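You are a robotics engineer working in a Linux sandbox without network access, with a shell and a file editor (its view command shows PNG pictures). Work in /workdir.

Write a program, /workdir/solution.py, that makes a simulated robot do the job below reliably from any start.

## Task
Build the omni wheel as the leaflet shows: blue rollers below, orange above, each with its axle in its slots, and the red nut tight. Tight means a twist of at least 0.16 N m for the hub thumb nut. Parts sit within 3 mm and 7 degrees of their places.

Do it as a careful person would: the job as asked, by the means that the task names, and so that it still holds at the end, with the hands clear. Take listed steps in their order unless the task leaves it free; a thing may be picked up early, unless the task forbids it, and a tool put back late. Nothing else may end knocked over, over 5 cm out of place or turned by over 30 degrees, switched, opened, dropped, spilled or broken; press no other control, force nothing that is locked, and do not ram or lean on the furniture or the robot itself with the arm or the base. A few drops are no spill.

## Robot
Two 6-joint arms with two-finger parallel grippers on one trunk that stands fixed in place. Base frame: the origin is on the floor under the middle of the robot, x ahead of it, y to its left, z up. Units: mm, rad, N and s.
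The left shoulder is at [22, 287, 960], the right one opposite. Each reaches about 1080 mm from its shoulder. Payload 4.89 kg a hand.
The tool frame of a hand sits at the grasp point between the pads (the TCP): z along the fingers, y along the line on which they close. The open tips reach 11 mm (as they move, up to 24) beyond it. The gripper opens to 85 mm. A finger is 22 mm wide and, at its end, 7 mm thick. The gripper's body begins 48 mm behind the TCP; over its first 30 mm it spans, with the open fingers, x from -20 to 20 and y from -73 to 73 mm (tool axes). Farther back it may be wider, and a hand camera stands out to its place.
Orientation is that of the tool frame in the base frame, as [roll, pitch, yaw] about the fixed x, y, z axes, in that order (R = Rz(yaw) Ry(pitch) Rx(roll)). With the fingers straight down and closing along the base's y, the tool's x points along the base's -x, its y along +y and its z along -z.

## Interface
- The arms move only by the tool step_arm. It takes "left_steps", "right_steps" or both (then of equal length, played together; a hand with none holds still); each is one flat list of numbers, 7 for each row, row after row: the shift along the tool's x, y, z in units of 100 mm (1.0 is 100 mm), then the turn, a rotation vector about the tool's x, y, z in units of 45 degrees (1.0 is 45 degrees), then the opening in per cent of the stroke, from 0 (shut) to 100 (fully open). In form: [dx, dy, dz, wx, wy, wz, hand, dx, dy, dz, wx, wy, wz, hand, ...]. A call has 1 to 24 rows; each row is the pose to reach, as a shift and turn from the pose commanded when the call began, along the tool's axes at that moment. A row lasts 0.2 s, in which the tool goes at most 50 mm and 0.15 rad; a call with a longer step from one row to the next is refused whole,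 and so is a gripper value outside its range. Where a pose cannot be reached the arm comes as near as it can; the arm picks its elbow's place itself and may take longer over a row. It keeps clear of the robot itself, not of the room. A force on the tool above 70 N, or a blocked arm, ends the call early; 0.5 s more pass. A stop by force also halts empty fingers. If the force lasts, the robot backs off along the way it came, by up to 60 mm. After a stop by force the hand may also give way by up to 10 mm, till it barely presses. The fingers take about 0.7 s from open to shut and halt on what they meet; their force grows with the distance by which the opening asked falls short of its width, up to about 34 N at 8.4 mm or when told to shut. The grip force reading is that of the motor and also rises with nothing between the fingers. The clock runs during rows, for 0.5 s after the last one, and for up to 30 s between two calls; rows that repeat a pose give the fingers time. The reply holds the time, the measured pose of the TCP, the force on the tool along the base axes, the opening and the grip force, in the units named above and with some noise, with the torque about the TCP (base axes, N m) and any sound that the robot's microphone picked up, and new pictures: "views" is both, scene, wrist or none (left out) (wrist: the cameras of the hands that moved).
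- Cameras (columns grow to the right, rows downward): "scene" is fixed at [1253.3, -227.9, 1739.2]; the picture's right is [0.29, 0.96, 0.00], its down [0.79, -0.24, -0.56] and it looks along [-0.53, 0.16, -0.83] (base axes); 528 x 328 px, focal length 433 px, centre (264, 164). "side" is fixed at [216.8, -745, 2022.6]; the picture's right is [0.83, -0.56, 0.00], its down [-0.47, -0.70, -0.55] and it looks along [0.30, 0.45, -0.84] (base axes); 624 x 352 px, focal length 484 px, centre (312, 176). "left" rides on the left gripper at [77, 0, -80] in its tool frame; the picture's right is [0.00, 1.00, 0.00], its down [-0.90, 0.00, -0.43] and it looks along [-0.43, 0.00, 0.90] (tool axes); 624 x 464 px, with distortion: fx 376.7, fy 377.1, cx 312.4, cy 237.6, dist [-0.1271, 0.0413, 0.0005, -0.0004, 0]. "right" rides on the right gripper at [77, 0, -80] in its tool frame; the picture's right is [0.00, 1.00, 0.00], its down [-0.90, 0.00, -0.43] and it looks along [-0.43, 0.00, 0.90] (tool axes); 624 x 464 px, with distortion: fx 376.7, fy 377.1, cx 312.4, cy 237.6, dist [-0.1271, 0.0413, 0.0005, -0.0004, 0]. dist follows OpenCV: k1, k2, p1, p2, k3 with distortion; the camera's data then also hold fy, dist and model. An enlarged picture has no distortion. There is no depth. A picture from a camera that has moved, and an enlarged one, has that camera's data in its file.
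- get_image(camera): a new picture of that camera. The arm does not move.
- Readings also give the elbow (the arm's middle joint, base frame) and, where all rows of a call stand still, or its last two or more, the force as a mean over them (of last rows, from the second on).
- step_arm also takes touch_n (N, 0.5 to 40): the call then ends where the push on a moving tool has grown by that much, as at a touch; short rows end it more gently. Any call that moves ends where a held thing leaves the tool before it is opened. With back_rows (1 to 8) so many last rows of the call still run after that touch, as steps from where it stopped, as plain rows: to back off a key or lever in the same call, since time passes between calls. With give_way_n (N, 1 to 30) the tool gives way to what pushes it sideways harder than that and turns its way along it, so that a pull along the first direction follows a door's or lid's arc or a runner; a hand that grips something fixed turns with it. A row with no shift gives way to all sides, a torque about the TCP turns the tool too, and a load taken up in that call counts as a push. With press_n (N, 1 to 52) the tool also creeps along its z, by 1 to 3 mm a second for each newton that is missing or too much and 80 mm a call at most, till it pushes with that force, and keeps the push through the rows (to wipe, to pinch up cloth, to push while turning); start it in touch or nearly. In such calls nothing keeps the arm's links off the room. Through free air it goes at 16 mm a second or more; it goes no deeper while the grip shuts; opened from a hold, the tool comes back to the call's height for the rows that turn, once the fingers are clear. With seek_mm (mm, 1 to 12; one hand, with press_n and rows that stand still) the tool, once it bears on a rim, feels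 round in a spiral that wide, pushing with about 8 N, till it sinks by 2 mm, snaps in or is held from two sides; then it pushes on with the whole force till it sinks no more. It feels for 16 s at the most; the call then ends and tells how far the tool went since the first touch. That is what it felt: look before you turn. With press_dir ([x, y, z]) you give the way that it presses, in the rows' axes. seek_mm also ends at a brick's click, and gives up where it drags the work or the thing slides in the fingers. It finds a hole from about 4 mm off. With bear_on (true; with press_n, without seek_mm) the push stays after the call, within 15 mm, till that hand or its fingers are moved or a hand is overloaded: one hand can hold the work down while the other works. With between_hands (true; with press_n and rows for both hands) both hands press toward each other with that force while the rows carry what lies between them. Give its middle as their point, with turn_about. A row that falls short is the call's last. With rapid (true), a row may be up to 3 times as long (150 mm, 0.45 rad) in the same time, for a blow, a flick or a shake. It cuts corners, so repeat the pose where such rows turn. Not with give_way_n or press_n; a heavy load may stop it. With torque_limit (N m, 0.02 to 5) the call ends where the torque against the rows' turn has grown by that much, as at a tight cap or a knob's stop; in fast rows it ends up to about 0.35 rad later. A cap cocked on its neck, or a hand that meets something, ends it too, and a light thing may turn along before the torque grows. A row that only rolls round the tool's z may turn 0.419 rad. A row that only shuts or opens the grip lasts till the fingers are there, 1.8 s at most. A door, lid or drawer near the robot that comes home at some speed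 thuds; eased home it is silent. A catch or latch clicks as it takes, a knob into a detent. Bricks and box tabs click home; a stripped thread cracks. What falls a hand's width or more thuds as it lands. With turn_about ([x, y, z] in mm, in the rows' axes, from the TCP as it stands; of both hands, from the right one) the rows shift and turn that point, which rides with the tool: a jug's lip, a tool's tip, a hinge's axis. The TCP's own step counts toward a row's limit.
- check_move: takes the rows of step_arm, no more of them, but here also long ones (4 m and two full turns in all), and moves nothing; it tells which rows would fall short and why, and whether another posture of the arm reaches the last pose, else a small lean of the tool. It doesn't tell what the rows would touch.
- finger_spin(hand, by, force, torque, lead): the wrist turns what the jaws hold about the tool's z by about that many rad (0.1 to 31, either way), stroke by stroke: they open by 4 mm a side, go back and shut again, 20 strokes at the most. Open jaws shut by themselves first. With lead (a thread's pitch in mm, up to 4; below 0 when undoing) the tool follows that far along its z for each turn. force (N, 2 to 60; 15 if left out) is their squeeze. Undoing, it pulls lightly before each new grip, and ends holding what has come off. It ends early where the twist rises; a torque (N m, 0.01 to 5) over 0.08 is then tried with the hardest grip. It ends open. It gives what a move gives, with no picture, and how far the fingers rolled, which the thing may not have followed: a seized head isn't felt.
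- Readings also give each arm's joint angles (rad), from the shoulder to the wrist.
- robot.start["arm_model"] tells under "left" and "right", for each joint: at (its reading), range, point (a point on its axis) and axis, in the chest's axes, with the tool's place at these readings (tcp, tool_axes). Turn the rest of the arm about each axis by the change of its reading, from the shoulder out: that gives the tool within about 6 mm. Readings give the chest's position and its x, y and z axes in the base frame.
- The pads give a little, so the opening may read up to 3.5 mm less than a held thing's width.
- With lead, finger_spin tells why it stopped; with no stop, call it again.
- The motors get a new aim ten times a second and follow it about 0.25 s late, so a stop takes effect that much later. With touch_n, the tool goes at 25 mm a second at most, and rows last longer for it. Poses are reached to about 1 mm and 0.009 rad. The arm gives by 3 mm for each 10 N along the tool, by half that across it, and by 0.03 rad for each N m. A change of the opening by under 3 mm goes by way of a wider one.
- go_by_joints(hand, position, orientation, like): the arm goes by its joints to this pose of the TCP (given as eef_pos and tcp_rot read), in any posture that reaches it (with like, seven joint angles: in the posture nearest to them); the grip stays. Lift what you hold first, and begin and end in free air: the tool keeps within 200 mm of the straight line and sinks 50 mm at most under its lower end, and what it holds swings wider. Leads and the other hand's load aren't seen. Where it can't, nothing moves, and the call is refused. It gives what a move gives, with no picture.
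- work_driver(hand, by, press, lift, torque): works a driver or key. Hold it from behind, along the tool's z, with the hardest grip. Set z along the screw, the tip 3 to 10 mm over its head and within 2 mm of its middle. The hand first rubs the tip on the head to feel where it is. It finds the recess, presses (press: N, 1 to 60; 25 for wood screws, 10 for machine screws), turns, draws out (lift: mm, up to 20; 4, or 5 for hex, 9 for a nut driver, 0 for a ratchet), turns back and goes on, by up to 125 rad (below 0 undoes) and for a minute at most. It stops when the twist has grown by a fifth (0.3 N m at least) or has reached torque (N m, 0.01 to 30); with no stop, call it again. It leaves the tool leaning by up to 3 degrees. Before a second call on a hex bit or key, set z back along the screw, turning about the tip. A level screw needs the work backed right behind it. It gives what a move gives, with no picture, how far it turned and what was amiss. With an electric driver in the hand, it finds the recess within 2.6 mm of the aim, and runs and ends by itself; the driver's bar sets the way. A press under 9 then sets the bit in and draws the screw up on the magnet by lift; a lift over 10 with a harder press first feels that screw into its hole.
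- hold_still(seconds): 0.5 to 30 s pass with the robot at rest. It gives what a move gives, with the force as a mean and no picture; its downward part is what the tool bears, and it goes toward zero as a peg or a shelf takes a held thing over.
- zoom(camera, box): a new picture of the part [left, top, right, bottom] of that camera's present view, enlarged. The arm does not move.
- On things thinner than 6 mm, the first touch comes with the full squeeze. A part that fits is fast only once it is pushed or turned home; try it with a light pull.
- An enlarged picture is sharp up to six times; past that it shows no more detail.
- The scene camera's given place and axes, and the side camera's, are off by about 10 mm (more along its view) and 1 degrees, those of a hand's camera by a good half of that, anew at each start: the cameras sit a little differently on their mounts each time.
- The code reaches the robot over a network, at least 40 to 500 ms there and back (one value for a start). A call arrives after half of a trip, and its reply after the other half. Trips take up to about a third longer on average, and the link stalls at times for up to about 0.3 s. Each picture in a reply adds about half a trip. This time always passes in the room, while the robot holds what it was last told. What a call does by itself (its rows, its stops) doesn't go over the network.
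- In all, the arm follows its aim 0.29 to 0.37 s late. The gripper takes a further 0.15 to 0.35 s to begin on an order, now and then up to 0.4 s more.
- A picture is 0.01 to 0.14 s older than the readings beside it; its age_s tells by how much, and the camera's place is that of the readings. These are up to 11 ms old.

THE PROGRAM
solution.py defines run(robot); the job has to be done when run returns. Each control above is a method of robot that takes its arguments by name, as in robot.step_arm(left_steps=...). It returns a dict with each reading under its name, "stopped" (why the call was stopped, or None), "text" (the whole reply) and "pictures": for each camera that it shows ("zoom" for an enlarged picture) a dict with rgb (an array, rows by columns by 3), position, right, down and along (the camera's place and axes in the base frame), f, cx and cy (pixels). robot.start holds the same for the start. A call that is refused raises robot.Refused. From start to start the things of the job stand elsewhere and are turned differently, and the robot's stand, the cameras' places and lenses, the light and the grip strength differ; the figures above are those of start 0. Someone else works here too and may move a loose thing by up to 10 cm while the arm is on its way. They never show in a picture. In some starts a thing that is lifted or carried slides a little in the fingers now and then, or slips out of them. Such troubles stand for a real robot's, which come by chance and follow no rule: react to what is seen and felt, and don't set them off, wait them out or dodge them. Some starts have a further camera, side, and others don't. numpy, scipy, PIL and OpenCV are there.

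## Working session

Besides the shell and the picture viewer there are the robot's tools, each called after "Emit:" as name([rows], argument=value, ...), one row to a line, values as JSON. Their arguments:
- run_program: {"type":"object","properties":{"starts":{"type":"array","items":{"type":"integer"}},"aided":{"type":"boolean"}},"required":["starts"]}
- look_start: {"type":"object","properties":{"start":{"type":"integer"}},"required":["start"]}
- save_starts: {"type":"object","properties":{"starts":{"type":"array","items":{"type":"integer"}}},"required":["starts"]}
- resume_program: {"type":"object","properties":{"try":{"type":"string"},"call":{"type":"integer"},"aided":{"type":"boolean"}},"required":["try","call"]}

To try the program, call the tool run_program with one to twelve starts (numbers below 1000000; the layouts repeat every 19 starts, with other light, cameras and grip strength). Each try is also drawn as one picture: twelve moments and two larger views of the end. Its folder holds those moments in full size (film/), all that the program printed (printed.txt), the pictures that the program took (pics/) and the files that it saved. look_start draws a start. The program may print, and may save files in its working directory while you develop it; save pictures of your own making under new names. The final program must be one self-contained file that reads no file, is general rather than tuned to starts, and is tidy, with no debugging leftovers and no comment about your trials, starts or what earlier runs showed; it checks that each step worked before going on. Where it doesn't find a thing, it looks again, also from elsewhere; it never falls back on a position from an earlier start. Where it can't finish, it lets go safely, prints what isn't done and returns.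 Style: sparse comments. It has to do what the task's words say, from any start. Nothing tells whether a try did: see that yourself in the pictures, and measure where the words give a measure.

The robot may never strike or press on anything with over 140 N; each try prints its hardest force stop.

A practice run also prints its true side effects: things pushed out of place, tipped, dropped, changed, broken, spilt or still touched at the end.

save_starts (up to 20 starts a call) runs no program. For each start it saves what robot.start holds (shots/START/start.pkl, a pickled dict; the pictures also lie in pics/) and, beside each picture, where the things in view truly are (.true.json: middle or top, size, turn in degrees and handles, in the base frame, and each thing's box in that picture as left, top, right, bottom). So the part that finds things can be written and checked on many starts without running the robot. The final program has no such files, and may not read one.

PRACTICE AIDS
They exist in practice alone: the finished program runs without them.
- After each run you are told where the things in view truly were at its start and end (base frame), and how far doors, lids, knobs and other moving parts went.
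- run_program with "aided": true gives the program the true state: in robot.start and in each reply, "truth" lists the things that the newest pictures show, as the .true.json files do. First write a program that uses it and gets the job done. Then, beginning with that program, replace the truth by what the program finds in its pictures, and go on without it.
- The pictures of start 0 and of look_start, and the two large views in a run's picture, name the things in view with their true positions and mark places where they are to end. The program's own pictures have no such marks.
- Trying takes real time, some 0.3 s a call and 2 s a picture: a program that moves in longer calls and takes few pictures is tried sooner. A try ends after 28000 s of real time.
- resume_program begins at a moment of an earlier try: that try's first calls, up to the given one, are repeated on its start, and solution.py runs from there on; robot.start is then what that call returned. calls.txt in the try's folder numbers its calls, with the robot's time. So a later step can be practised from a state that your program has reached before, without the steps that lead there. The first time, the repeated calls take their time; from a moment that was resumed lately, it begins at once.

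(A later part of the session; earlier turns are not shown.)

```bash
cd /workdir && cat src/e_job.py
```

```text
def along_axis(part_pose, yaw, height):
    """A tool pose that points down a part's axis, with the TCP at `height` over the part's origin."""
    axis = part_pose.axis * np.sign(part_pose.axis[2])
    return Pose(part_pose.p + height * axis, swing(UP, axis) @ pointing_down(yaw))


def lean_to_right(nut_axis):
    """For a nut with this axis in the tool's: the lean at which it is upright, and how far off the hand stays."""
    lean = np.arctan2(nut_axis[0], -nut_axis[2])
    return lean, abs(lean - np.clip(lean, *LEANS))


def righting_grasps(nut, toward):
    """Grasps on a nut that lies upside down or on its rim, from which the hand can tip it a quarter turn."""
    flat = slant(nut.axis) < 0.15
    # Where the middle of its head lies on the pads, so that their corners clear the table before and after.
    hold = np.array([np.interp(nut.axis[2], (-1, 0), ends) for ends in ((2, -5), (0, 0), (-2, -4))])
    found = []
    for yaw in toward + np.arange(-6, 7) * np.pi / 8 if flat else bearing(nut.axis) + np.array([0, np.pi]):
        for lean in np.arange(-0.5, 0.51, 0.1):
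            R = pointing_down(yaw) @ turn([0, lean, 0])
            tool = Pose(nut.p + 2 * nut.axis - R @ hold, R).backed(tip_reach(NUT.width))
            found.append((tool, 0.5 * lean_to_right(nut.axis @ R)[1] + 0.1 * flat * abs(np.cos(yaw - toward))))
    return found


def grasps(part, pose, width, toward, table):
    """Ways to take hold of a part where it is that wide, as (tool pose, cost)."""
    if part is NUT and pose.axis[2] < 0.7:
        return righting_grasps(pose, toward)
    tip = tip_reach(width)
    found = []
    if part in ROLLERS:
        for yaw in bearing(pose.axis) + np.array([0, np.pi]) + np.pi / 2 * (width == AXLE_LENGTH):
            for roll in np.arange(-0.4, 0.41, 0.1):
                for pitch in np.arange(-0.5, 0.51, 0.1):
                    R = pointing_down(yaw) @ turn([roll, 0, 0]) @ turn([0, pitch, 0])
                    low = 11 * abs(R[2, 0]) + (width / 2 + 13) * abs(R[2, 1])
                    depth = np.clip(pose.p[2] - table - 2.5 - low, 3.0, 7.0)
                    cost = 0.6 * abs(roll) + abs(R[:, 2] @ pose.axis) + 0.3 * abs(pitch)
                    found.append((Pose(pose.p + R[:, 2] * (depth - tip), R), cost))
        return found
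    for yaw in toward + np.arange(-5, 6) * 0.39:
        for pitch in np.arange(-0.45, 0.46, 0.05):
            tips = along_axis(pose, yaw, part.grip_height + 11 * abs(np.sin(pitch)))
            tool = tips.nudged(np.r_[0, 0, 0, 0, pitch, 0]).backed(tip)
            found.append((tool, abs(pitch) + 2 * abs(tool.R[2, 1]) + 2 * max(slant(tool.axis) - 0.3, 0)))
    return found


def nearest_turned(choices, tool):
    """The choices, with a cost for turning away from the tool's pose."""
    return [(pose, cost + 0.5 * np.linalg.norm(pose.R - tool.R)) for pose, cost in choices]


class Watcher(Bench):
    """Finds and measures the parts."""

    def calibrate(self, hand, near):
        """Finds how the camera sits on the hand; returns the hub's pose, or None if no hub shows there."""
        sightings = []
        for yaw, distance, aim, pitch in CALIBRATION_VIEWS:
            view = self.view_of(hand, near, distance, 90 if sightings else 110, yaw, aim, pitch)
            pose = find_plate(view, HUB, near)
            if pose is None:
                return None
            sightings.append((view, pose))
            near = pose.p
        mount, pose, misfit = fit_mount(sightings, sightings[0][1])
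        if misfit > 0.3:
            return None
        hand.mount, hand.calibrated = mount, True
        return pose

    def survey(self):
        """Finds the hub, calibrates both hand cameras on it and lists the loose parts."""
        for stations in (NEAR_STATIONS, WIDE_STATIONS):
            views = self.overview(stations)
            for place in self.plates_in(views, HUB, self.table + HUB.thickness)[:3]:
                for hand in self.hands:
                    pose = self.wheel if hand.calibrated else self.calibrate(hand, place)
                    if pose is None:
                        break
                    if self.wheel is not None and apart(pose.p, self.wheel.p) < 5:
                        hand.bias += self.wheel.p - pose.p
                    else:
                        self.wheel = pose
                    place = pose.p
                else:
                    self.table = self.wheel.p[2] - HUB.thickness
                    for view in views:
                        view.refresh()
                    self.take_stock(views)
                    return True
        raise Trouble("the hub plate does not show")

    def wheel_in(self, view, within=45.0, spread=TILTED):
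        """Measures the wheel's top plate anew, if the picture shows it."""
        foot = self.wheel.backed(-self.top.boss_height - 4)
        view.blank(np.r_[foot.apply(ring(9, 5)), self.hub.apply(ring(9, 5, POST_TOP))])
        pose, quality = fit_plate(view, self.top, self.wheel, spread)
        if quality < 0.5:
            view.refresh()
            pose = find_plate(view, self.top, self.wheel.p, within, unlike_hub=self.top is not HUB)
        if pose is not None:
            self.wheel = pose
        self.wheel_doubt = 110.0 * (pose is None)
        return pose is not None

    def see_wheel(self, hand):
        """A close picture of the wheel from above."""
        seen = False
        for attempt in range(5):
            if attempt in (1, 3) and not seen:
                self.wheel_in(self.view_of(hand, self.wheel.p, 380, 240), 150.0)
            if attempt == 4 and not seen:
                for place in self.plates_in(self.overview(WIDE_STATIONS), self.top, self.wheel.p[2])[:1]:
                    self.wheel = Pose(place, self.wheel.R)
            before = self.wheel.p
            view = self.view_of(hand, before, 215, 84, yaw=0.7 * (attempt == 2), aim=0.22, pitch=-0.1)
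            seen = self.wheel_in(view)
            if seen and apart(before, self.wheel.p) < 14:
                return view
        raise Trouble("the wheel does not show")

    def part_in(self, view, part, near, within):
        """The part's pose if it shows near the point, or higher or lower there."""
        if part is HUB:
            return self.hub if self.wheel_in(view, within) else None
        if part in ROLLERS:
            self.hide_seated(view)
        for place in near + np.outer((0, 15, -15, 30, -30, 45, 60), UP):
            if place[2] < self.table:
                continue
            if isinstance(part, Plate):
                pose = find_plate(view, part, place, within, unlike_hub=self.top is not HUB)
            else:
                pose = find_round(view, part, place, within)
            if pose is not None:
                return pose
        return None

    def hide_seated(self, view):
        for pose in self.seated:
            view.blank(pose.apply(BLUE.hull))

    def locate(self, hand, thing):
        """The pose of a loose part, looked for where it was last seen and then round about."""
        part, radius = thing.part, thing.part.span + 27
        others = [other.place for other in self.things if other.part is part and other is not thing]
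        for attempt, yaw in enumerate((0.0, 0.9, -0.9)):
            if attempt:
                places = self.loose_in([self.view_of(hand, thing.place, 340, 400, yaw / 2)], part)
                places = [p for p in places if apart(p, thing.place) < 280 and all(apart(p, o) > 25 for o in others)]
                thing.place = min(places, key=lambda p: apart(p, thing.place), default=thing.place)
            pose = self.part_in(self.view_of(hand, thing.place, 150 + radius, radius, yaw), part, thing.place, 30.0)
            if pose is not None:
                thing.place = pose.p
                return pose
        self.forget(thing)
        raise Trouble(f"the {part.name} is not where it was")

    def forget(self, thing):
        self.things = [other for other in self.things if other is not thing]

    def misses_at(self, place):
        """How often the fingers have failed to get hold of something there."""
        return sum(apart(place, miss) < 20 for miss in self.misses)

    def next_thing(self, part):
        """The handiest loose part of its kind."""
        for stations in (None, NEAR_STATIONS, WIDE_STATIONS):
            if stations:
                self.take_stock(self.overview(stations))
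            found = [thing for thing in self.things if thing.part is part]
            if found:
                return min(found, key=lambda t: apart(t.place, self.wheel.p) + 300 * self.misses_at(t.place)
                           + 250 * (self.hand_for(t.place) is not self.active))
        if part not in ROLLERS:
            self.things.append(Thing(part, self.wheel.p))
        raise Trouble(f"no loose {part.name} shows")

    def measure_held(self, view, hand):
        """Measures how the part lies in the fingers, and then the wheel behind it."""
        part, guess, before = hand.load, view.tool @ hand.held, self.wheel.p
        if isinstance(part, Plate):
            pose, quality = fit_plate(view, part, guess, TILTED, (4, 3, 2, 1.2, 0.7))
        else:
            pose, quality = fit_held(view, part, guess)
        if quality < 0.5:
            raise Trouble(f"the {part.name} has shifted in the fingers")
        hand.held = view.tool.inverse() @ pose
        view.blank(pose.apply(part.hull))
        if not self.wheel_in(view, spread=RESTING) or apart(self.wheel.p, before) > 10:
            raise Trouble("the wheel has moved")


class Handler(Watcher):
    """Picks parts up, carries them and sets them down."""

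    def close_on(self, hand, part, grasp, width, slack=4.5):
        hand.settle(grasp.backed(22), 1.2)
        hand.move(grasp, step=4.0, touch_n=4.0)
        short = (grasp.p - hand.pose.p) @ grasp.axis
        if short > slack:
            raise Trouble(f"the fingers met something {short:.0f} mm above the {part.name}")
        hand.shut_on(part, width)

    def pick(self, hand, thing, pose=None, spare=12.0):
        """Grasps a part, after a last look from close by, and checks that it is held."""
        part = thing.part
        pose = pose or self.locate(hand, thing)
        misses = self.misses_at(pose.p)
        self.misses.append(pose.p)
        # A roller that lies against something is taken by the ends of its axle.
        width = AXLE_LENGTH if part in ROLLERS and misses % 2 else part.width
        hand.opening = width + (spare if misses < 2 else 6.0)
        for _ in range(4):
            choices = grasps(part, pose, width, hand.toward(pose.p), self.table)
            grasp = self.best_pose(hand, choices, hand.opening, thing)
            self.travel(hand, grasp.backed(28))
            before, pose = pose, self.part_in(hand.look(pose.p, part.span + 13), part, pose.p, 25.0)
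            if pose is None:
                raise Trouble(f"the {part.name} has moved")
            thing.place = pose.p
            if np.linalg.norm(pose.p - before.p) < 5:
                break
        choices = nearest_turned(grasps(part, pose, width, hand.toward(pose.p), self.table), grasp)
        grasp = self.best_pose(hand, choices, hand.opening, thing)
        depth = tip_reach(width) - grasp.inverse().apply(pose.p)[2]
        self.close_on(hand, part, grasp, width, depth - 0.5 if part in ROLLERS else 4.5)
        hand.load, hand.held = part, hand.pose.inverse() @ pose
        hand.held.p[1] = 0.0
        self.misses.pop()
        self.forget(thing)

    def carry(self, hand, goal):
        """Takes the held part to a pose of the tool."""
        way = self.low_way(hand, goal)
        trace("carry", hand.pose.p.round(), goal.p.round(), [p.p.round() for p in way[::3]])
        if goal.p[2] > way[-1].p[2]:
            way.append(goal)
        hand.check_load(hand.move(*way, step=25.0))
        if way[-1] is not goal:
            hand.check_load(hand.move(goal, step=5.0, touch_n=6.0))

    def let_go(self, hand, spare):
        """Opens and draws back; returns where the part was left."""
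        pose = hand.pose @ hand.held
        hand.grip(hand.hold_width + spare)
        hand.load = None
        hand.move(hand.pose.backed(30), step=10.0)
        return pose

    def resting_axes(self, hand):
        """Tool axes at which the held part rests best. A nut that cannot be brought upright stands on its rim."""
        if hand.load is NUT:
            lean, short = lean_to_right(hand.held.axis)
            lean -= np.sign(lean) * np.pi / 2 * (short > 0.9)
            return pointing_down(hand.pose.yaw + np.pi) @ turn([0, np.clip(lean, *LEANS), 0])
        now = (hand.pose @ hand.held).axis
        R = swing(now, unit(now * [1, 1, 0]) if hand.load in ROLLERS else UP) @ hand.pose.R
        return swing(R[:, 2], -UP, 1 - 0.5 / max(slant(R[:, 2]), 0.5)) @ R

    def set_down(self, hand, spot):
        """Lowers the held part on to a place on the table."""
        part, R = hand.load, self.resting_axes(hand)
        rest = -(part.hull @ (R @ hand.held.R)[2]).min()
        choices = []
        for spin in np.arange(-8, 8) * np.pi / 8:
            spun = turn(UP * spin) @ R
            # A hand that leans far does so across the arm's line, which keeps the wrist off the table.
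            lengthwise = (slant(R[:, 2]) > 0.6) * abs(spun[:, 2] @ heading(hand.toward(spot)))
            if lengthwise < 0.4:
                choices.append((Pose(spot + UP * rest - spun @ hand.held.p, spun), 0.15 * abs(spin) + 0.5 * lengthwise))
        tool = self.best_pose(hand, choices, hand.hold_width + 10)
        self.carry(hand, tool.shifted(UP * 12))
        hand.check_load(hand.move(tool.shifted(UP * -6), step=2.5, touch_n=3.0))
        pose = self.let_go(hand, 10.0)
        if part is HUB:
            self.wheel = pose.backed(-self.rise)
        else:
            self.things.append(Thing(part, pose.p))

    def set_aside(self, hand, shunned=()):
        if hand.load is HUB:
            self.set_down(hand, self.work_site())
        else:
            shunned = [*shunned, (self.wheel.p, SITE_RADIUS), *((miss, 10.0) for miss in self.misses)]
            self.set_down(hand, self.free_spot(hand, hand.load.span + 4, shunned))

    def recover(self, hand):
        """Leaves the hand empty and clear of the work."""
        if hand.holds:
            hand.check_load(hand.move(hand.pose.shifted(UP * 15), step=10.0))
            self.set_aside(hand)
        elif hand.load:
            fallen = (hand.pose @ hand.held).at_height(self.table + hand.load.rest + 2).p
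            if hand.load is HUB:
                self.wheel = Pose(fallen + UP * (self.rise - 2), self.wheel.R)
            else:
                self.things.append(Thing(hand.load, fallen))
            hand.load = None
        if hand.opening == 0:
            hand.grip(hand.gap + 9)
        if hand.pose.p[2] < self.table + 110:
            hand.move(hand.pose.backed(15), hand.pose.backed(15).at_height(self.table + 130), step=15.0)

    def clear_off(self):
        """Leaves both hands empty and away from the wheel."""
        for hand in sorted(self.hands, key=lambda hand: hand is not self.active):
            for attempt in range(3):
                try:
                    if attempt == 2 and hand.holds:
                        hand.move(hand.pose.at_height(self.table + 20), step=3.0, touch_n=3.0)
                        self.let_go(hand, 10.0)
                    self.recover(hand)
                    self.park(hand)
                    break
                except Trouble as trouble:
                    print(f"While clearing off: {trouble}.")


class Job(Handler):
    """The steps of the leaflet. Each does one piece of work a call, and returns True once it finds all of it done."""

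    tightened = False

    def until_done(self, step, *args):
        troubles = 0
        for _ in range(40):
            try:
                if troubles:
                    self.recover(self.active)
                if step(*args):
                    return
            except (Trouble, ValueError) as trouble:
                troubles += 1
                if troubles > 10:
                    raise GiveUp(str(trouble))
                print(f"Trying again: {trouble}.")
        raise GiveUp("the attempts led nowhere")

    def wheel_in_reach(self):
        """Brings the wheel to level table where both arms reach all round it."""
        level = slant(self.wheel.axis) < 0.03
        if level and max(apart(hand.base, self.wheel.p) for hand in self.hands) < 832:
            return True
        if not level:
            self.bare &= self.distances(self.wheel.p - 55 * unit(self.wheel.axis * [1, 1, 0])) > 36
        site = self.work_site()
        if level and apart(site, self.wheel.p) < 20:
            return True
        for thing in self.things:
            if apart(thing.place, site) < SITE_RADIUS:
                hand = self.hand_for(thing.place)
                self.pick(hand, thing)
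                self.set_aside(hand, [(site, SITE_RADIUS)])
                return False
        hand = self.hand_for(self.wheel.p)
        self.see_wheel(hand)
        self.pick(hand, Thing(HUB, self.hub.p), self.hub)
        self.set_down(hand, site)
        self.see_wheel(hand)
        return False

    def seat(self, k):
        """Pose of a roller in pocket k of the top plate."""
        return self.wheel @ lying(SEAT_RADIUS * heading(k * FIFTH) - SEAT_DEPTH * UP, k * FIFTH + np.pi / 2)

    def inspect(self, hand, part):
        """The empty pockets, and the places of rollers that lie on the wheel but not in their slots."""
        view = self.see_wheel(hand)
        empty, self.seated = [], []
        for k in range(5):
            pose, quality = fit_round(view, part, self.seat(k), (3, 6, 6, 0.3, 0.1))
            ends = self.seat(k).inverse().apply(pose.apply(np.array([-20 * UP, 20 * UP])))
            if quality: trace("pocket", k, ends - [[0, 0, -20], [0, 0, 20]], quality)
            if quality > 0.5 and np.abs(ends[:, 1]).max() < 1.4 and abs(ends[:, 2].mean()) < 1.5:
                self.seated.append(pose)
            else:
                empty.append(k)
        self.hide_seated(view)
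        patches = blobs(view, part, self.wheel.p[2])
        return empty, [place for place, area, _ in patches if apart(place, self.wheel.p) < 72 and area > 250]

    def roller_tools(self, hand, k):
        """Tool poses that put the held roller into pocket k, as (pose, cost)."""
        seat, held = self.seat(k), hand.held
        found = []
        for axis in (seat.axis, -seat.axis):
            R = pointing_down(bearing(axis))
            now = R @ held.axis
            R = swing(now * np.sign(now @ axis), axis) @ R
            for roll in np.arange(-0.2, 0.21, 0.025):
                rolled = turn(axis * roll) @ R
                found.append((Pose(seat.p - rolled @ held.p, rolled), abs(roll)))
        return found

    def insert_roller(self, hand, empty):
        """Lowers the held roller into an empty pocket, or lays it down for a better grip."""
        part = hand.load
        k = min(empty, key=lambda k: apart(self.seat(k).p, hand.pose.p))
        for attempt in range(4):
            if abs(hand.held.axis[0]) < 0.95:
                self.set_aside(hand)
                return
            if attempt == 0:
                tool = self.best_pose(hand, self.roller_tools(hand, k), 28.0, lift=20.0)
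                self.carry(hand, tool.shifted(UP * 16))
            else:
                hand.check_load(hand.move(tool.shifted(UP * 16), step=8.0))
            self.measure_held(hand.look((self.seat(k).p + self.wheel.p) / 2, 62), hand)
            if abs(hand.held.axis[0]) < 0.95:
                continue
            tool = self.best_pose(hand, nearest_turned(self.roller_tools(hand, k), tool), 28.0, lift=20.0)
            hand.settle(tool.shifted(UP * 8), 0.6)
            hand.check_load(hand.move(tool.shifted(UP * -1.5), step=1.5, touch_n=8.0))
            trace("down", hand.pose.p - tool.p, hand.read("wrist_force"), hand.held.p, hand.held.axis)
            if hand.pose.p[2] - tool.p[2] < 2.5:
                self.let_go(hand, 6.0)
                return
        raise Trouble(f"the {part.name} does not go into its slots")

    def rollers_in(self, part):
        hand = self.hand_for(self.wheel.p)
        empty, strays = self.inspect(hand, part)
        if not self.wheel_in_reach():
            return False
        if strays and empty:
            self.pick(hand, Thing(part, strays[0]), spare=8.0)
        elif empty:
            thing = self.next_thing(part)
            hand = self.hand_for(thing.place)
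            self.pick(hand, thing)
        else:
            return True
        self.insert_roller(hand, empty)
        return False

    def post_tools(self, hand):
        """Tool poses at which the held plate rests on the stack, or the nut on the stud's thread, as (pose, cost)."""
        part = hand.load
        height = NUT_START - self.rise if part is NUT else part.thickness
        twist = FIFTH / 2 if part is SPOKE else 0.0
        places = [self.wheel @ Pose(UP * height, turn(UP * (twist + k * FIFTH))) for k in range(5)]
        return [(place @ hand.held.inverse(), 0.0) for place in places]

    def mount(self, hand):
        """Lowers the held plate or nut over the wheel's post and leaves it there."""
        part = hand.load
        tool = self.best_pose(hand, self.post_tools(hand), part.width, lift=70.0)
        for _ in range(3):
            clear = self.hub.p[2] + STUD_TOP + part.rest - (tool @ hand.held).p[2]
            # From here the camera sees the wheel past the rim of what the hand holds.
            lookout = Pose(self.wheel.p - tool.R @ [80.0, 0.0, 135.0], tool.R)
            self.carry(hand, lookout.at_height(max(lookout.p[2], tool.p[2] + clear + 12)))
            self.measure_held(hand.look(), hand)
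            tool = min(nearest_turned(self.post_tools(hand), tool), key=lambda choice: choice[1])[0]
            hand.check_load(hand.move(tool.shifted(UP * (clear + 9)), step=20.0))
            hand.settle(tool.shifted(UP * (clear + 3)), 0.6)
            hand.check_load(hand.move(tool.shifted(UP * -4.5), step=2.0, touch_n=8.0))
            trace("mount", hand.pose.p - tool.p, hand.held.p, hand.held.axis, hand.touched)
            if hand.pose.p[2] - tool.p[2] > 2.0:
                hand.send([np.zeros(6)] * 2, press_n=12.0, seek_mm=3.0, press_dir=list(-hand.pose.R[2]))
                trace("seek", hand.pose.p - tool.p, hand.reply)
                hand.check_load(hand.move(hand.pose.at_height(tool.p[2] - 4.5), step=2.0, touch_n=8.0))
                trace("mount", hand.pose.p - tool.p, hand.touched)
            if -3.2 < hand.pose.p[2] - tool.p[2] <= 2.0:
                self.things.append(Thing(part, self.let_go(hand, 12.0).p))
                return
        raise Trouble(f"the {part.name} does not go on to the post")

    def plate_seated(self, thing):
        """Checks a plate that lies on the wheel, and takes it off again if it is not down on the stack."""
        hand = self.hand_for(thing.place)
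        pose = self.locate(hand, thing)
        trace("plate", self.wheel.inverse().apply(pose.p), np.degrees(wrap(pose.yaw - self.wheel.yaw, FIFTH)), pose.axis)
        if abs(pose.p[2] - self.wheel.p[2] - thing.part.thickness) < 1.8 and slant(pose.axis) < 0.025:
            self.forget(thing)
            self.stack.append(thing.part)
            self.wheel = pose
            return True
        self.pick(hand, thing, pose)
        self.set_aside(hand)
        return False

    def layer(self, roller, plate):
        """Five rollers in their slots, and the plate that closes the slots."""
        for thing in self.things:
            if thing.part is plate and apart(thing.place, self.wheel.p) < 100:
                return self.plate_seated(thing)
        if self.rollers_in(roller):
            thing = self.next_thing(plate)
            hand = self.hand_for(thing.place)
            self.pick(hand, thing)
            self.mount(hand)
        return False

    def open_on_nut(self, hand):
        """Takes the push off first, or the arm would spring down on to the cover."""
        hand.send([np.zeros(6)] * 5, press_n=2.0)
        hand.grip(NUT.width + 12)

    def regrip_nut(self, hand, grasp):
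        self.open_on_nut(hand)
        back = wrap(hand.pose.yaw - np.pi - hand.toward(hand.pose.p)) - STROKE / 2
        hand.roll(back, hand.pose.inverse().apply(grasp.p))
        hand.shut_on(NUT, NUT.width)

    def screw_down(self, hand, nut):
        """Turns the nut stroke by stroke until it is tight. The push keeps the wheel from spinning along."""
        boss = self.wheel.p[2] + COVER.boss_height
        tips = Pose(nut.p, pointing_down(hand.toward(nut.p) + STROKE / 2)).at_height(boss + 7)
        grasp = tips.backed(tip_reach(NUT.width))
        due = (nut.p[2] - NUT.rest - boss) / PITCH * 2 * np.pi / STROKE
        hand.opening = NUT.width + 12
        self.travel(hand, grasp.backed(28))
        self.close_on(hand, NUT, grasp, NUT.width)
        for stroke in range(int(due) + 5):
            stopped = hand.roll(STROKE, press_n=12.0, torque_limit=0.15)
            trace("stroke", hand.pose.p - grasp.p, wrap(hand.pose.yaw - np.pi - hand.toward(hand.pose.p)), hand.read("wrist_force"), hand.read("ft_torque"))
            if stopped or stroke >= due:
                self.regrip_nut(hand, grasp)
                self.tightened = self.twist_hard(hand, grasp.p[2] - 5.5) > TIGHT
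                if self.tightened:
                    break
            self.regrip_nut(hand, grasp)
        self.open_on_nut(hand)
        hand.move(hand.pose.backed(30), step=10.0)
        if not self.tightened:
            raise Trouble("the nut does not come tight")

    def twist_hard(self, hand, lowest):
        """Turns the nut in small steps; returns the greatest twist that was felt twice running.

        The push grows where the wheel spins along, and eases where the fingers slide down the nut.
        It ends where they reach `lowest`, as rubbing on the cover would pass for twist.
        """
        push, twists, held = 10.0, [0.0], 0.0
        hand.send([np.zeros(6)] * 4, press_n=push, bear_on=True)
        log = []
        for count in range(18):
            height = hand.pose.p[2]
            hand.roll(0.03, press_n=push, bear_on=True)
            log.append((push, hand.read("ft_torque")[2], hand.pose.p[2] - lowest))
            if hand.pose.p[2] < lowest:
                break
            twists.append(hand.read("ft_torque")[2])
            held = max(held, min(twists[-2:]))
            if held > FIRM or count > 7 and max(twists[-3:]) < 0.12:
                break
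            if height - hand.pose.p[2] > 0.35:
                push = max(push - 2, 8.0)
            elif 0.15 < twists[-1] < twists[-2] + 0.03:
                push = min(push + 2, 22.0)
        trace("twists", held, *np.array(log).T)
        return held

    def nut_on(self):
        thing = self.next_thing(NUT)
        hand = self.hand_for(thing.place)
        pose = self.locate(hand, thing)
        if pose.p[2] > self.wheel.p[2]:
            self.see_wheel(hand)
        height = pose.p[2] - self.wheel.p[2] - COVER.boss_height - NUT.rest
        trace("nut", pose.p - self.wheel.p, height, pose.axis)
        if -2.5 < height < 12.5 and apart(pose.p, self.wheel.p) < 4 and pose.axis[2] > 0.98:
            if self.tightened and height < 3.0:
                return True
            self.screw_down(hand, pose)
            return False
        self.tightened = False
        if apart(pose.p, self.wheel.p) < 70 or self.wheel_in_reach():
            self.pick(hand, thing, pose)
            if hand.held.axis[2] > -0.95 or apart(pose.p, self.wheel.p) < 70:
                self.set_aside(hand)
            else:
                self.mount(hand)
        return False


def run(robot):
    job = Job(robot)
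    steps = [
        ("finding the parts", job.survey),
        ("the blue rollers and the spoke plate", job.layer, BLUE, SPOKE),
        ("the orange rollers and the cover", job.layer, ORANGE, COVER),
        ("the nut", job.nut_on),
    ]
    try:
        while steps:
            job.until_done(*steps[0][1:])
            steps.pop(0)
        print("The wheel is built and its nut is tight.")
    except GiveUp as reason:
        print(f"Not done: {'; '.join(step[0] for step in steps)} ({reason}).")
    finally:
        job.clear_off()
```

```bash
cd /workdir && cat src/a_head.py src/b_parts.py src/b_view.py src/x_debug.py
```

```text
"""Builds the omni wheel: blue rollers, spoke plate, orange rollers, cover, nut.

Lengths are in mm and angles in rad, in the base frame unless a name says otherwise.
"""
from dataclasses import dataclass

import cv2
import numpy as np
from scipy.ndimage import gaussian_filter1d, maximum_filter1d
from scipy.optimize import least_squares
from scipy.spatial.transform import Rotation

UP = np.array([0.0, 0.0, 1.0])
FIFTH = 2 * np.pi / 5

ARM_SPAN, ARM_SIDESTEP, WRIST_LINK, HAND_LENGTH = 805.0, 134.0, 100.0, 242.0
BENCH_HEIGHT = 740.0
CELL, SITE_RADIUS = 4.0, 100.0
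NEAR_STATIONS = ((560, 290), (770, 290))
WIDE_STATIONS = ((520, 120), (740, 120), (780, 480), (540, 480))
CALIBRATION_VIEWS = ((-1.3, 240, 0.3, 0), (0, 300, 0.445, 0.4), (0, 230, 0.2, 0), (1.3, 240, 0.3, 0))
STROKE, PITCH = 5.2, 1.0
LEANS = (-0.5, 1.0)  # how far the hand can lean over the table, with its camera down and with its camera up
TIGHT, FIRM = 0.22, 0.3  # N m: the least twist taken as tight (the job asks for 0.16), and the twist aimed for
CAMERA_AT = np.array([77.0, 0.0, -80.4])
CAMERA_AXES = np.array([[0, 1, 0], [-0.9024, 0, -0.4309], [-0.4309, 0, 0.9024]]).T


class Trouble(Exception):
    """A step went wrong in a way that a new look and a new attempt may mend."""


class GiveUp(Exception):
    """The job cannot be finished."""


def unit(v):
    return v / np.linalg.norm(v, axis=-1, keepdims=True)


def turn(vector):
    return Rotation.from_rotvec(vector).as_matrix()


def swing(a, b, share=1.0):
    """The shortest turn from one direction to another, or a share of it."""
    normal = np.cross(a, b)
    size = np.linalg.norm(normal)
    return turn(normal / max(size, 1e-12) * np.arctan2(size, a @ b) * share)


def heading(angle):
    return np.array([np.cos(angle), np.sin(angle), 0.0])


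def bearing(v):
    return np.arctan2(v[1], v[0])


def wrap(angle, period=2 * np.pi):
    return (angle + period / 2) % period - period / 2


def apart(a, b):
    """Distance on the table's plane."""
    return np.hypot(a[0] - b[0], a[1] - b[1])


def slant(axis):
    return np.arccos(min(1.0, abs(axis[2])))


def pointing_down(yaw):
    """Tool axes with the fingers down and the camera looking along `yaw`."""
    return turn(UP * yaw) @ np.diag([-1.0, 1.0, -1.0])


def tip_reach(gap):
    """How far the finger tips stand beyond the TCP at this opening."""
    return np.sqrt(57.5 ** 2 - (gap / 2 - 5.5) ** 2) - 33.0


@dataclass(eq=False)
class Pose:
    p: np.ndarray
    R: np.ndarray

    def __matmul__(self, other):
        return Pose(self.p + self.R @ other.p, self.R @ other.R)

    def inverse(self):
        return Pose(-self.R.T @ self.p, self.R.T)

    def apply(self, points):
        return points @ self.R.T + self.p

    def shifted(self, shift):
        return Pose(self.p + shift, self.R)

    def backed(self, distance):
        return self.shifted(-distance * self.axis)

    def at_height(self, z):
        return Pose(np.array([self.p[0], self.p[1], z]), self.R)

    def turned(self, vector, about):
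        R = turn(vector)
        return Pose(about + R @ (self.p - about), R @ self.R)

    def nudged(self, six):
        """Shifted and turned along its own axes."""
        return self @ Pose(six[:3], turn(six[3:]))

    @property
    def axis(self):
        return self.R[:, 2]

    @property
    def yaw(self):
        return bearing(self.R[:, 0])


def star(wall, slots):
    """Outline of a plate's top face; its x axis runs through a roller pocket."""
    slot = [(50.15, wall), (50.15, 23.2), (54.85, 23.2), (54.85, wall)] if slots else []
    half = [(26.05, 11.45), (40.05, wall), *slot, (58.25, wall), (57.05, 25.5)]
    pocket = np.array([(u, -v, 0) for u, v in half[::-1]] + [(u, v, 0) for u, v in half])
    return np.concatenate([pocket @ turn(UP * k * FIFTH).T for k in range(5)])


def ring(radius, count, z=0.0):
    return np.array([radius * heading(a) + UP * z for a in np.arange(count) * 2 * np.pi / count])


class Plate:
    """A five-armed plate. Its pose is that of the middle of its top face."""

    def __init__(self, name, thickness, wall, slots, boss_radius=0.0, boss_height=0.0, black=False):
        self.name, self.thickness, self.black = name, thickness, black
        self.boss_radius, self.boss_height = boss_radius, boss_height
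        self.width, self.grip_height = (2 * boss_radius, 1.5) if boss_radius else (STUD_WIDTH, POST_TOP + 2)
        self.span, self.rest = 63.0, thickness
        self.hull = np.r_[ring(self.span, 30), ring(self.span, 30, -thickness)]
        self.outline = star(wall, slots)
        loops = [self.outline]
        if boss_radius:
            loops += [ring(boss_radius, 36, boss_height), ring(10.3, 5, boss_height)[::-1]]
        points, normals = [], []
        for loop in loops:
            for a, b in zip(loop, np.roll(loop, -1, 0)):
                length = np.linalg.norm(b - a)
                spots = np.linspace(1.0, length - 1.0, int(length / 1.6)) if length > 3.3 else [length / 2]
                points += [a + unit(b - a) * s for s in spots]
                normals += [np.cross(unit(b - a), UP)] * len(spots)
        self.points, self.normals = np.array(points), np.array(normals)
        self.face = np.concatenate([ring(r, 5) @ turn(UP * FIFTH / 2).T for r in (32, 38, 44, 50, 55)])

    def shows(self, tones):
        bright, tint = tones[..., 0], tones[..., 1] + tones[..., 2]
        return (tint < -0.17) & (tint > -0.62) & ((bright < -0.65) if self.black else (bright > -0.65))


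def edge_rows(eye, points, tangents, outward, kind):
    """Rows of point, normal and kind; the normals are square to the line of sight and lead out of the colour."""
    normals = unit(np.cross(tangents, points - eye))
    normals *= np.sign((normals * outward).sum(-1, keepdims=True))
    return np.c_[points, normals, np.full(len(points), kind)]


def outline(profile, eye):
    """The edges that an eye sees of a body of revolution with this convex profile."""
    along = unit(np.diff(profile, axis=0))
    facets = np.c_[along[:, 1], -along[:, 0]]
    around, aside = ring(1.0, 48), np.hypot(eye[0], eye[1]) + 1e-6
    limits = (facets * (profile[:-1] - [0, eye[2]])).sum(1)
    facing = np.outer(facets[:, 0], around @ eye) > limits[:, None]
    rows = []
    for k, (r, z) in enumerate(profile[1:-1], 1):
        creased = facing[k - 1] & facing[k] & (r == CREASE_RADIUS)
        for chosen, kind in ((facing[k - 1] != facing[k], RIM), (creased, CREASE)):
            points = r * around[chosen] + z * UP
            rows.append(edge_rows(eye, points, np.cross(UP, points), points, kind))
        if abs(limits[k]) < facets[k, 0] * aside:
            length = np.linalg.norm(profile[k + 1] - profile[k])
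            shares = np.arange(0.5, length / 1.3)[:, None] * 1.3 / length
            for side in (-1, 1):
                radial = heading(bearing(eye) + side * np.arccos(limits[k] / (facets[k, 0] * aside)))
                first, last = (a * radial + b * UP for a, b in profile[k:k + 2])
                rows.append(edge_rows(eye, first + shares * (last - first), last - first, radial + 0.1 * first, RIM))
    return np.concatenate(rows)


def in_line_with(profile, points, eye):
    """Which of the lines of sight to the points pass through the body."""
    line = points[:, None] + unit(points - eye)[:, None] * np.arange(-30, 30, 0.5)[:, None]
    radii, heights = profile[1:-1].T
    return (np.hypot(line[..., 0], line[..., 1]) < np.interp(line[..., 2], heights, radii, 0, 0)).any(1)


class Round:
    """A coloured part made of convex bodies of revolution about the z axis of its pose."""

    def __init__(self, name, width, profiles, bore, hue, colour):
        self.name, self.width, self.bore, self.hue, self.shows = name, width, bore, np.array(hue), colour
        self.profiles = [np.array(profile, float) for profile in profiles]
        self.half, self.grip_height = profiles[0][-1][1], -1.5
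        self.span, self.rest = 18.0, min(width / 2, self.half)
        self.hull = np.concatenate([ring(width / 2 + 1, 12, z) for z in (-self.half - 0.5, self.half + 0.5)])

    def edges(self, eye):
        """The edges that an eye at this place in the part's axes sees."""
        rows = [outline(profile, eye) for profile in self.profiles]
        if len(rows) == 2:
            rows = [own[~in_line_with(other, own[:, :3], eye)] for own, other in zip(rows, self.profiles[::-1])]
        if abs(eye[2]) - self.half > 0.35 * np.hypot(eye[0], eye[1]):
            near = ring(1.0, 48) if self is NUT else ring(1.0, 24)[ring(1.0, 24) @ eye > 0]
            end = np.sign(eye[2]) * self.half * UP
            rows.append(edge_rows(eye, self.bore * near + end, np.cross(UP, near), -near, BORE))
        return np.concatenate(rows)


def is_blue(tones):
    return tones[..., 1] + tones[..., 2] < -0.8


def is_orange(tones):
    a, b = tones[..., 1], tones[..., 2]
    return (a > 0.22) & (b > 0.1) & (a - b < 0.45) & (a + b > 0.45)


def is_red(tones):
    return (tones[..., 1] - tones[..., 2] > 0.5) & (tones[..., 1] > 0.35)


SEAT_RADIUS, SEAT_DEPTH, AXLE_LENGTH = 52.5, 3.0, 45.0
POST_TOP, STUD_TOP, NUT_START, STUD_WIDTH = 43.0, 56.5, 60.4, 8.0
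RIM, CREASE, BORE = range(3)
CREASE_RADIUS, COLLAR_RADIUS = 8.98, 8.5
HALF_BARREL = [(10.95, 3.9), (10.55, 7.75), (9.87, 11.6), (CREASE_RADIUS, 15.25), (4.2, 16.52), (0, 16.52)]
BARREL = [(r, -z) for r, z in HALF_BARREL[::-1]] + [(11.0, 0)] + HALF_BARREL
NUT_HEAD = [(0, -4), (14, -4), (15.5, -3), (15.5, 7), (14, 8), (0, 8)]
NUT_COLLAR = [(0, -8), (COLLAR_RADIUS, -8), (COLLAR_RADIUS, -3), (0, -3)]
HUB = Plate("hub plate", 15.0, 17.15, True)
SPOKE = Plate("spoke plate", 23.8, 17.15, True, 15.0, 9.2, black=True)
COVER = Plate("cover plate", 9.7, 18.25, False, 22.0, 10.0)
BLUE = Round("blue roller", 22.0, [BARREL], 2.0, (-0.6, -0.8), is_blue)
ORANGE = Round("orange roller", 22.0, [BARREL], 2.0, (0.85, 0.53), is_orange)
NUT = Round("thumb nut", 32.0, [NUT_HEAD, NUT_COLLAR], 5.91, (0.75, -0.66), is_red)
ROLLERS = (BLUE, ORANGE)


class View:
    """A picture from a hand camera, with its geometry."""

    def __init__(self, picture, hand, gap):
        self.hand, self.gap = hand, gap
        self.rgb = np.asarray(picture["rgb"], np.float32)
        self.f, self.centre = picture["f"], np.array([picture["cx"], picture["cy"]])
        axes = np.array([picture["right"], picture["down"], picture["along"]]).T
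        self.reported = Pose(np.array(picture["position"], float), Rotation.from_matrix(axes).as_matrix())
        self.refresh()

    def refresh(self):
        self.given = self.reported.shifted(self.hand.bias)
        self.tool = self.given @ Pose(CAMERA_AT, CAMERA_AXES).inverse()
        self.camera = self.given.nudged(self.hand.mount)
        self.free = np.ones(self.rgb.shape[:2], np.uint8)
        self.blank_fingers()

    def project(self, points, camera=None):
        q = (camera or self.camera).inverse().apply(points)
        return q[..., :2] / np.maximum(q[..., 2:], 5.0) * self.f + self.centre

    def rays(self, pixels, camera=None):
        flat = (pixels - self.centre) / self.f
        return unit(np.concatenate([flat, np.ones_like(flat[..., :1])], -1)) @ (camera or self.camera).R.T

    def on_plane(self, pixels, plane, camera=None):
        """Where the pixels' rays meet the xy plane of a pose, in that pose's own axes."""
        camera = camera or self.camera
        eye, rays = plane.inverse().apply(camera.p), self.rays(pixels, camera) @ plane.R
        return eye + rays * (-eye[2] / np.minimum(rays[..., 2:], -1e-3))

    def on_level(self, pixels, z):
        return self.on_plane(pixels, Pose(UP * z, np.eye(3))) + UP * z

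    def scale(self, point):
        """Pixels to the mm at a point."""
        return self.f / np.linalg.norm(point - self.camera.p)

    def blank_fingers(self):
        inner, tip = self.gap / 2, tip_reach(self.gap)
        slack = 0.7 if self.hand.calibrated else 9.0
        pieces = (
            [(11, inner, inner + 7.5, tip), (11, inner, inner + 7.5, tip - 38)],
            [(8, inner + 7, inner + 11, tip - 3), (8, inner + 7, inner + 17, tip - 38)],
            [(14, inner + 1, inner + 24, tip - 40), (20, inner + 1, inner + 32, tip - 50),
             (20, 5, 70, tip - 95)],
        )
        for side in (-1, 1):
            for piece in pieces:
                corners = [(sx * (x + slack), side * y, z + dz) for x, y0, y1, z in piece for sx in (-1, 1)
                           for y in (y0 - slack, y1 + slack) for dz in (-slack, slack)]
                self.blank(self.tool.apply(np.array(corners)))

    def blank(self, points):
        """Leaves out what lies behind the hull of the points."""
        cv2.fillConvexPoly(self.free, cv2.convexHull(np.int32(self.project(points).clip(-5000, 5000))), 0)

    def sample(self, image, pixels):
        """The image at the pixels (rows x columns x 2); NaN outside it and on the fingers."""
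        pixels = pixels.astype(np.float32)
        values = cv2.remap(np.asarray(image, np.float32), pixels, None, cv2.INTER_LINEAR,
                           borderMode=cv2.BORDER_REPLICATE)
        values[cv2.remap(self.free, pixels, None, cv2.INTER_NEAREST) == 0] = np.nan
        return values

    def tones(self, rgb=None):
        """Log brightness, red over green and green over blue, all zero on the bare table."""
        r, g, b = np.moveaxis(np.log((self.rgb if rgb is None else rgb) + 8) - self.hand.tint, -1, 0)
        return np.stack([(r + g + b) / 3, r - g, g - b], -1)


def grid(centre, half_x, half_y, cell):
    """Level points round a centre, x along the first index and y along the second."""
    x, y = np.meshgrid(np.arange(-half_x, half_x + 1e-6, cell), np.arange(-half_y, half_y + 1e-6, cell), indexing="ij")
    return np.stack([x, y, np.zeros_like(x)], -1) + centre




import os, pickle, time, traceback
_LOG = []
_look = Hand.look
def _dlook(self, *a):
    v = _look(self, *a)
    fr = [f.name for f in traceback.extract_stack()[-5:-1]]
    _LOG.append(dict(hand=self.name, gap=v.gap, mount=self.mount, bias=self.bias.copy(), tint=self.tint, cal=self.calibrated, by=fr, t=self.reply['time_s'],
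                     centre=a[0] if a else None, load=self.load and self.load.name, held=self.held and (self.held.p, self.held.R),
                     wheel=_JOB[0].wheel and (_JOB[0].wheel.p, _JOB[0].wheel.R), top=_JOB[0].top.name))
    pickle.dump(_LOG, open('log.pkl', 'wb'))
    return v
Hand.look = _dlook
_JOB = []
class _Count:
    def __init__(self, robot):
        self._r, self.calls = robot, 0
    def __getattr__(self, name):
        f = getattr(self._r, name)
        if name in ('start', 'Refused'):
            return f
        def g(**k):
            self.calls += 1
            return f(**k)
        return g
_init = Bench.__init__
def _dinit(self, robot):
    _init(self, _Count(robot)); _JOB[:] = [self]
Bench.__init__ = _dinit
_until = Job.until_done
def _duntil(self, step, *a, **k):
    _until(self, step, *a, **k)
    print('done', step.__name__, *[x.name for x in a if hasattr(x, 'name')])
Job.until_done = _duntil
def _fmt(x):
    if isinstance(x, dict):
        return str({k: v for k, v in x.items() if not k.startswith(('left', 'right', 'chest', 'stopped in')) and k not in ('text', 'pictures', 'time_s') and v is not None})[:260]
    if isinstance(x, (np.ndarray, list, float, np.floating)):
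        return ' '.join(str(np.round(x, 2)).split())
    return str(x)
def trace(*a):
    t = max(h.reply['time_s'] for h in _JOB[0].hands)
    with open('trace.txt', 'a') as f:
        f.write(f"[{t:.0f}s c{_JOB[0].robot.calls} p{len(_LOG)-1}] " + ' '.join(_fmt(x) for x in a) + '\n')
_send = Hand.send
def _dsend(self, rows, **o):
    r = _send(self, rows, **o)
    odd = {k: v for k, v in self.reply.items() if not k.startswith(('left', 'right', 'chest', 'stopped')) and k not in ('text', 'pictures', 'time_s') and v is not None}
    if odd or r and not self.touched: trace('  !', self.name, str(r)[:150], odd)
    return r
Hand.send = _dsend
for _n in ('pick', 'set_down', 'recover', 'take_stock'):
    def _wrap(f, n):
        def g(self, *a, **k):
            if n == 'pick': trace('pick', a[0].name, a[1].part.name, a[1].place.round())
            if n == 'set_down': trace('set_down', a[0].load.name, a[1].round())
            r = f(self, *a, **k)
            if n == 'pick': trace('  held', a[0].held.p, a[0].held.axis, a[0].gap, 'tool', a[0].pose.axis)
            if n == 'take_stock': trace('stock', self.wheel.p, [], *[f"{t.part.name[:3]}{t.place[:2].astype(int)}" for t in self.things], 'edge', self.near_edge, 'leaflet', self.leaflet[np.abs(self.leaflet[:, 1]) < 100][:1])
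            return r
        return g
    setattr(Job, _n, _wrap(getattr(Job, _n), _n))
_print = print
def print(*a):
    t = max(h.reply['time_s'] for h in _JOB[0].hands) if _JOB else 0
    trace('#', *a); _print(f"[{t:.0f}s]", *[str(x)[:90] for x in a]) if 'done' != a[0] else None
np.set_printoptions(suppress=True, linewidth=200)
```

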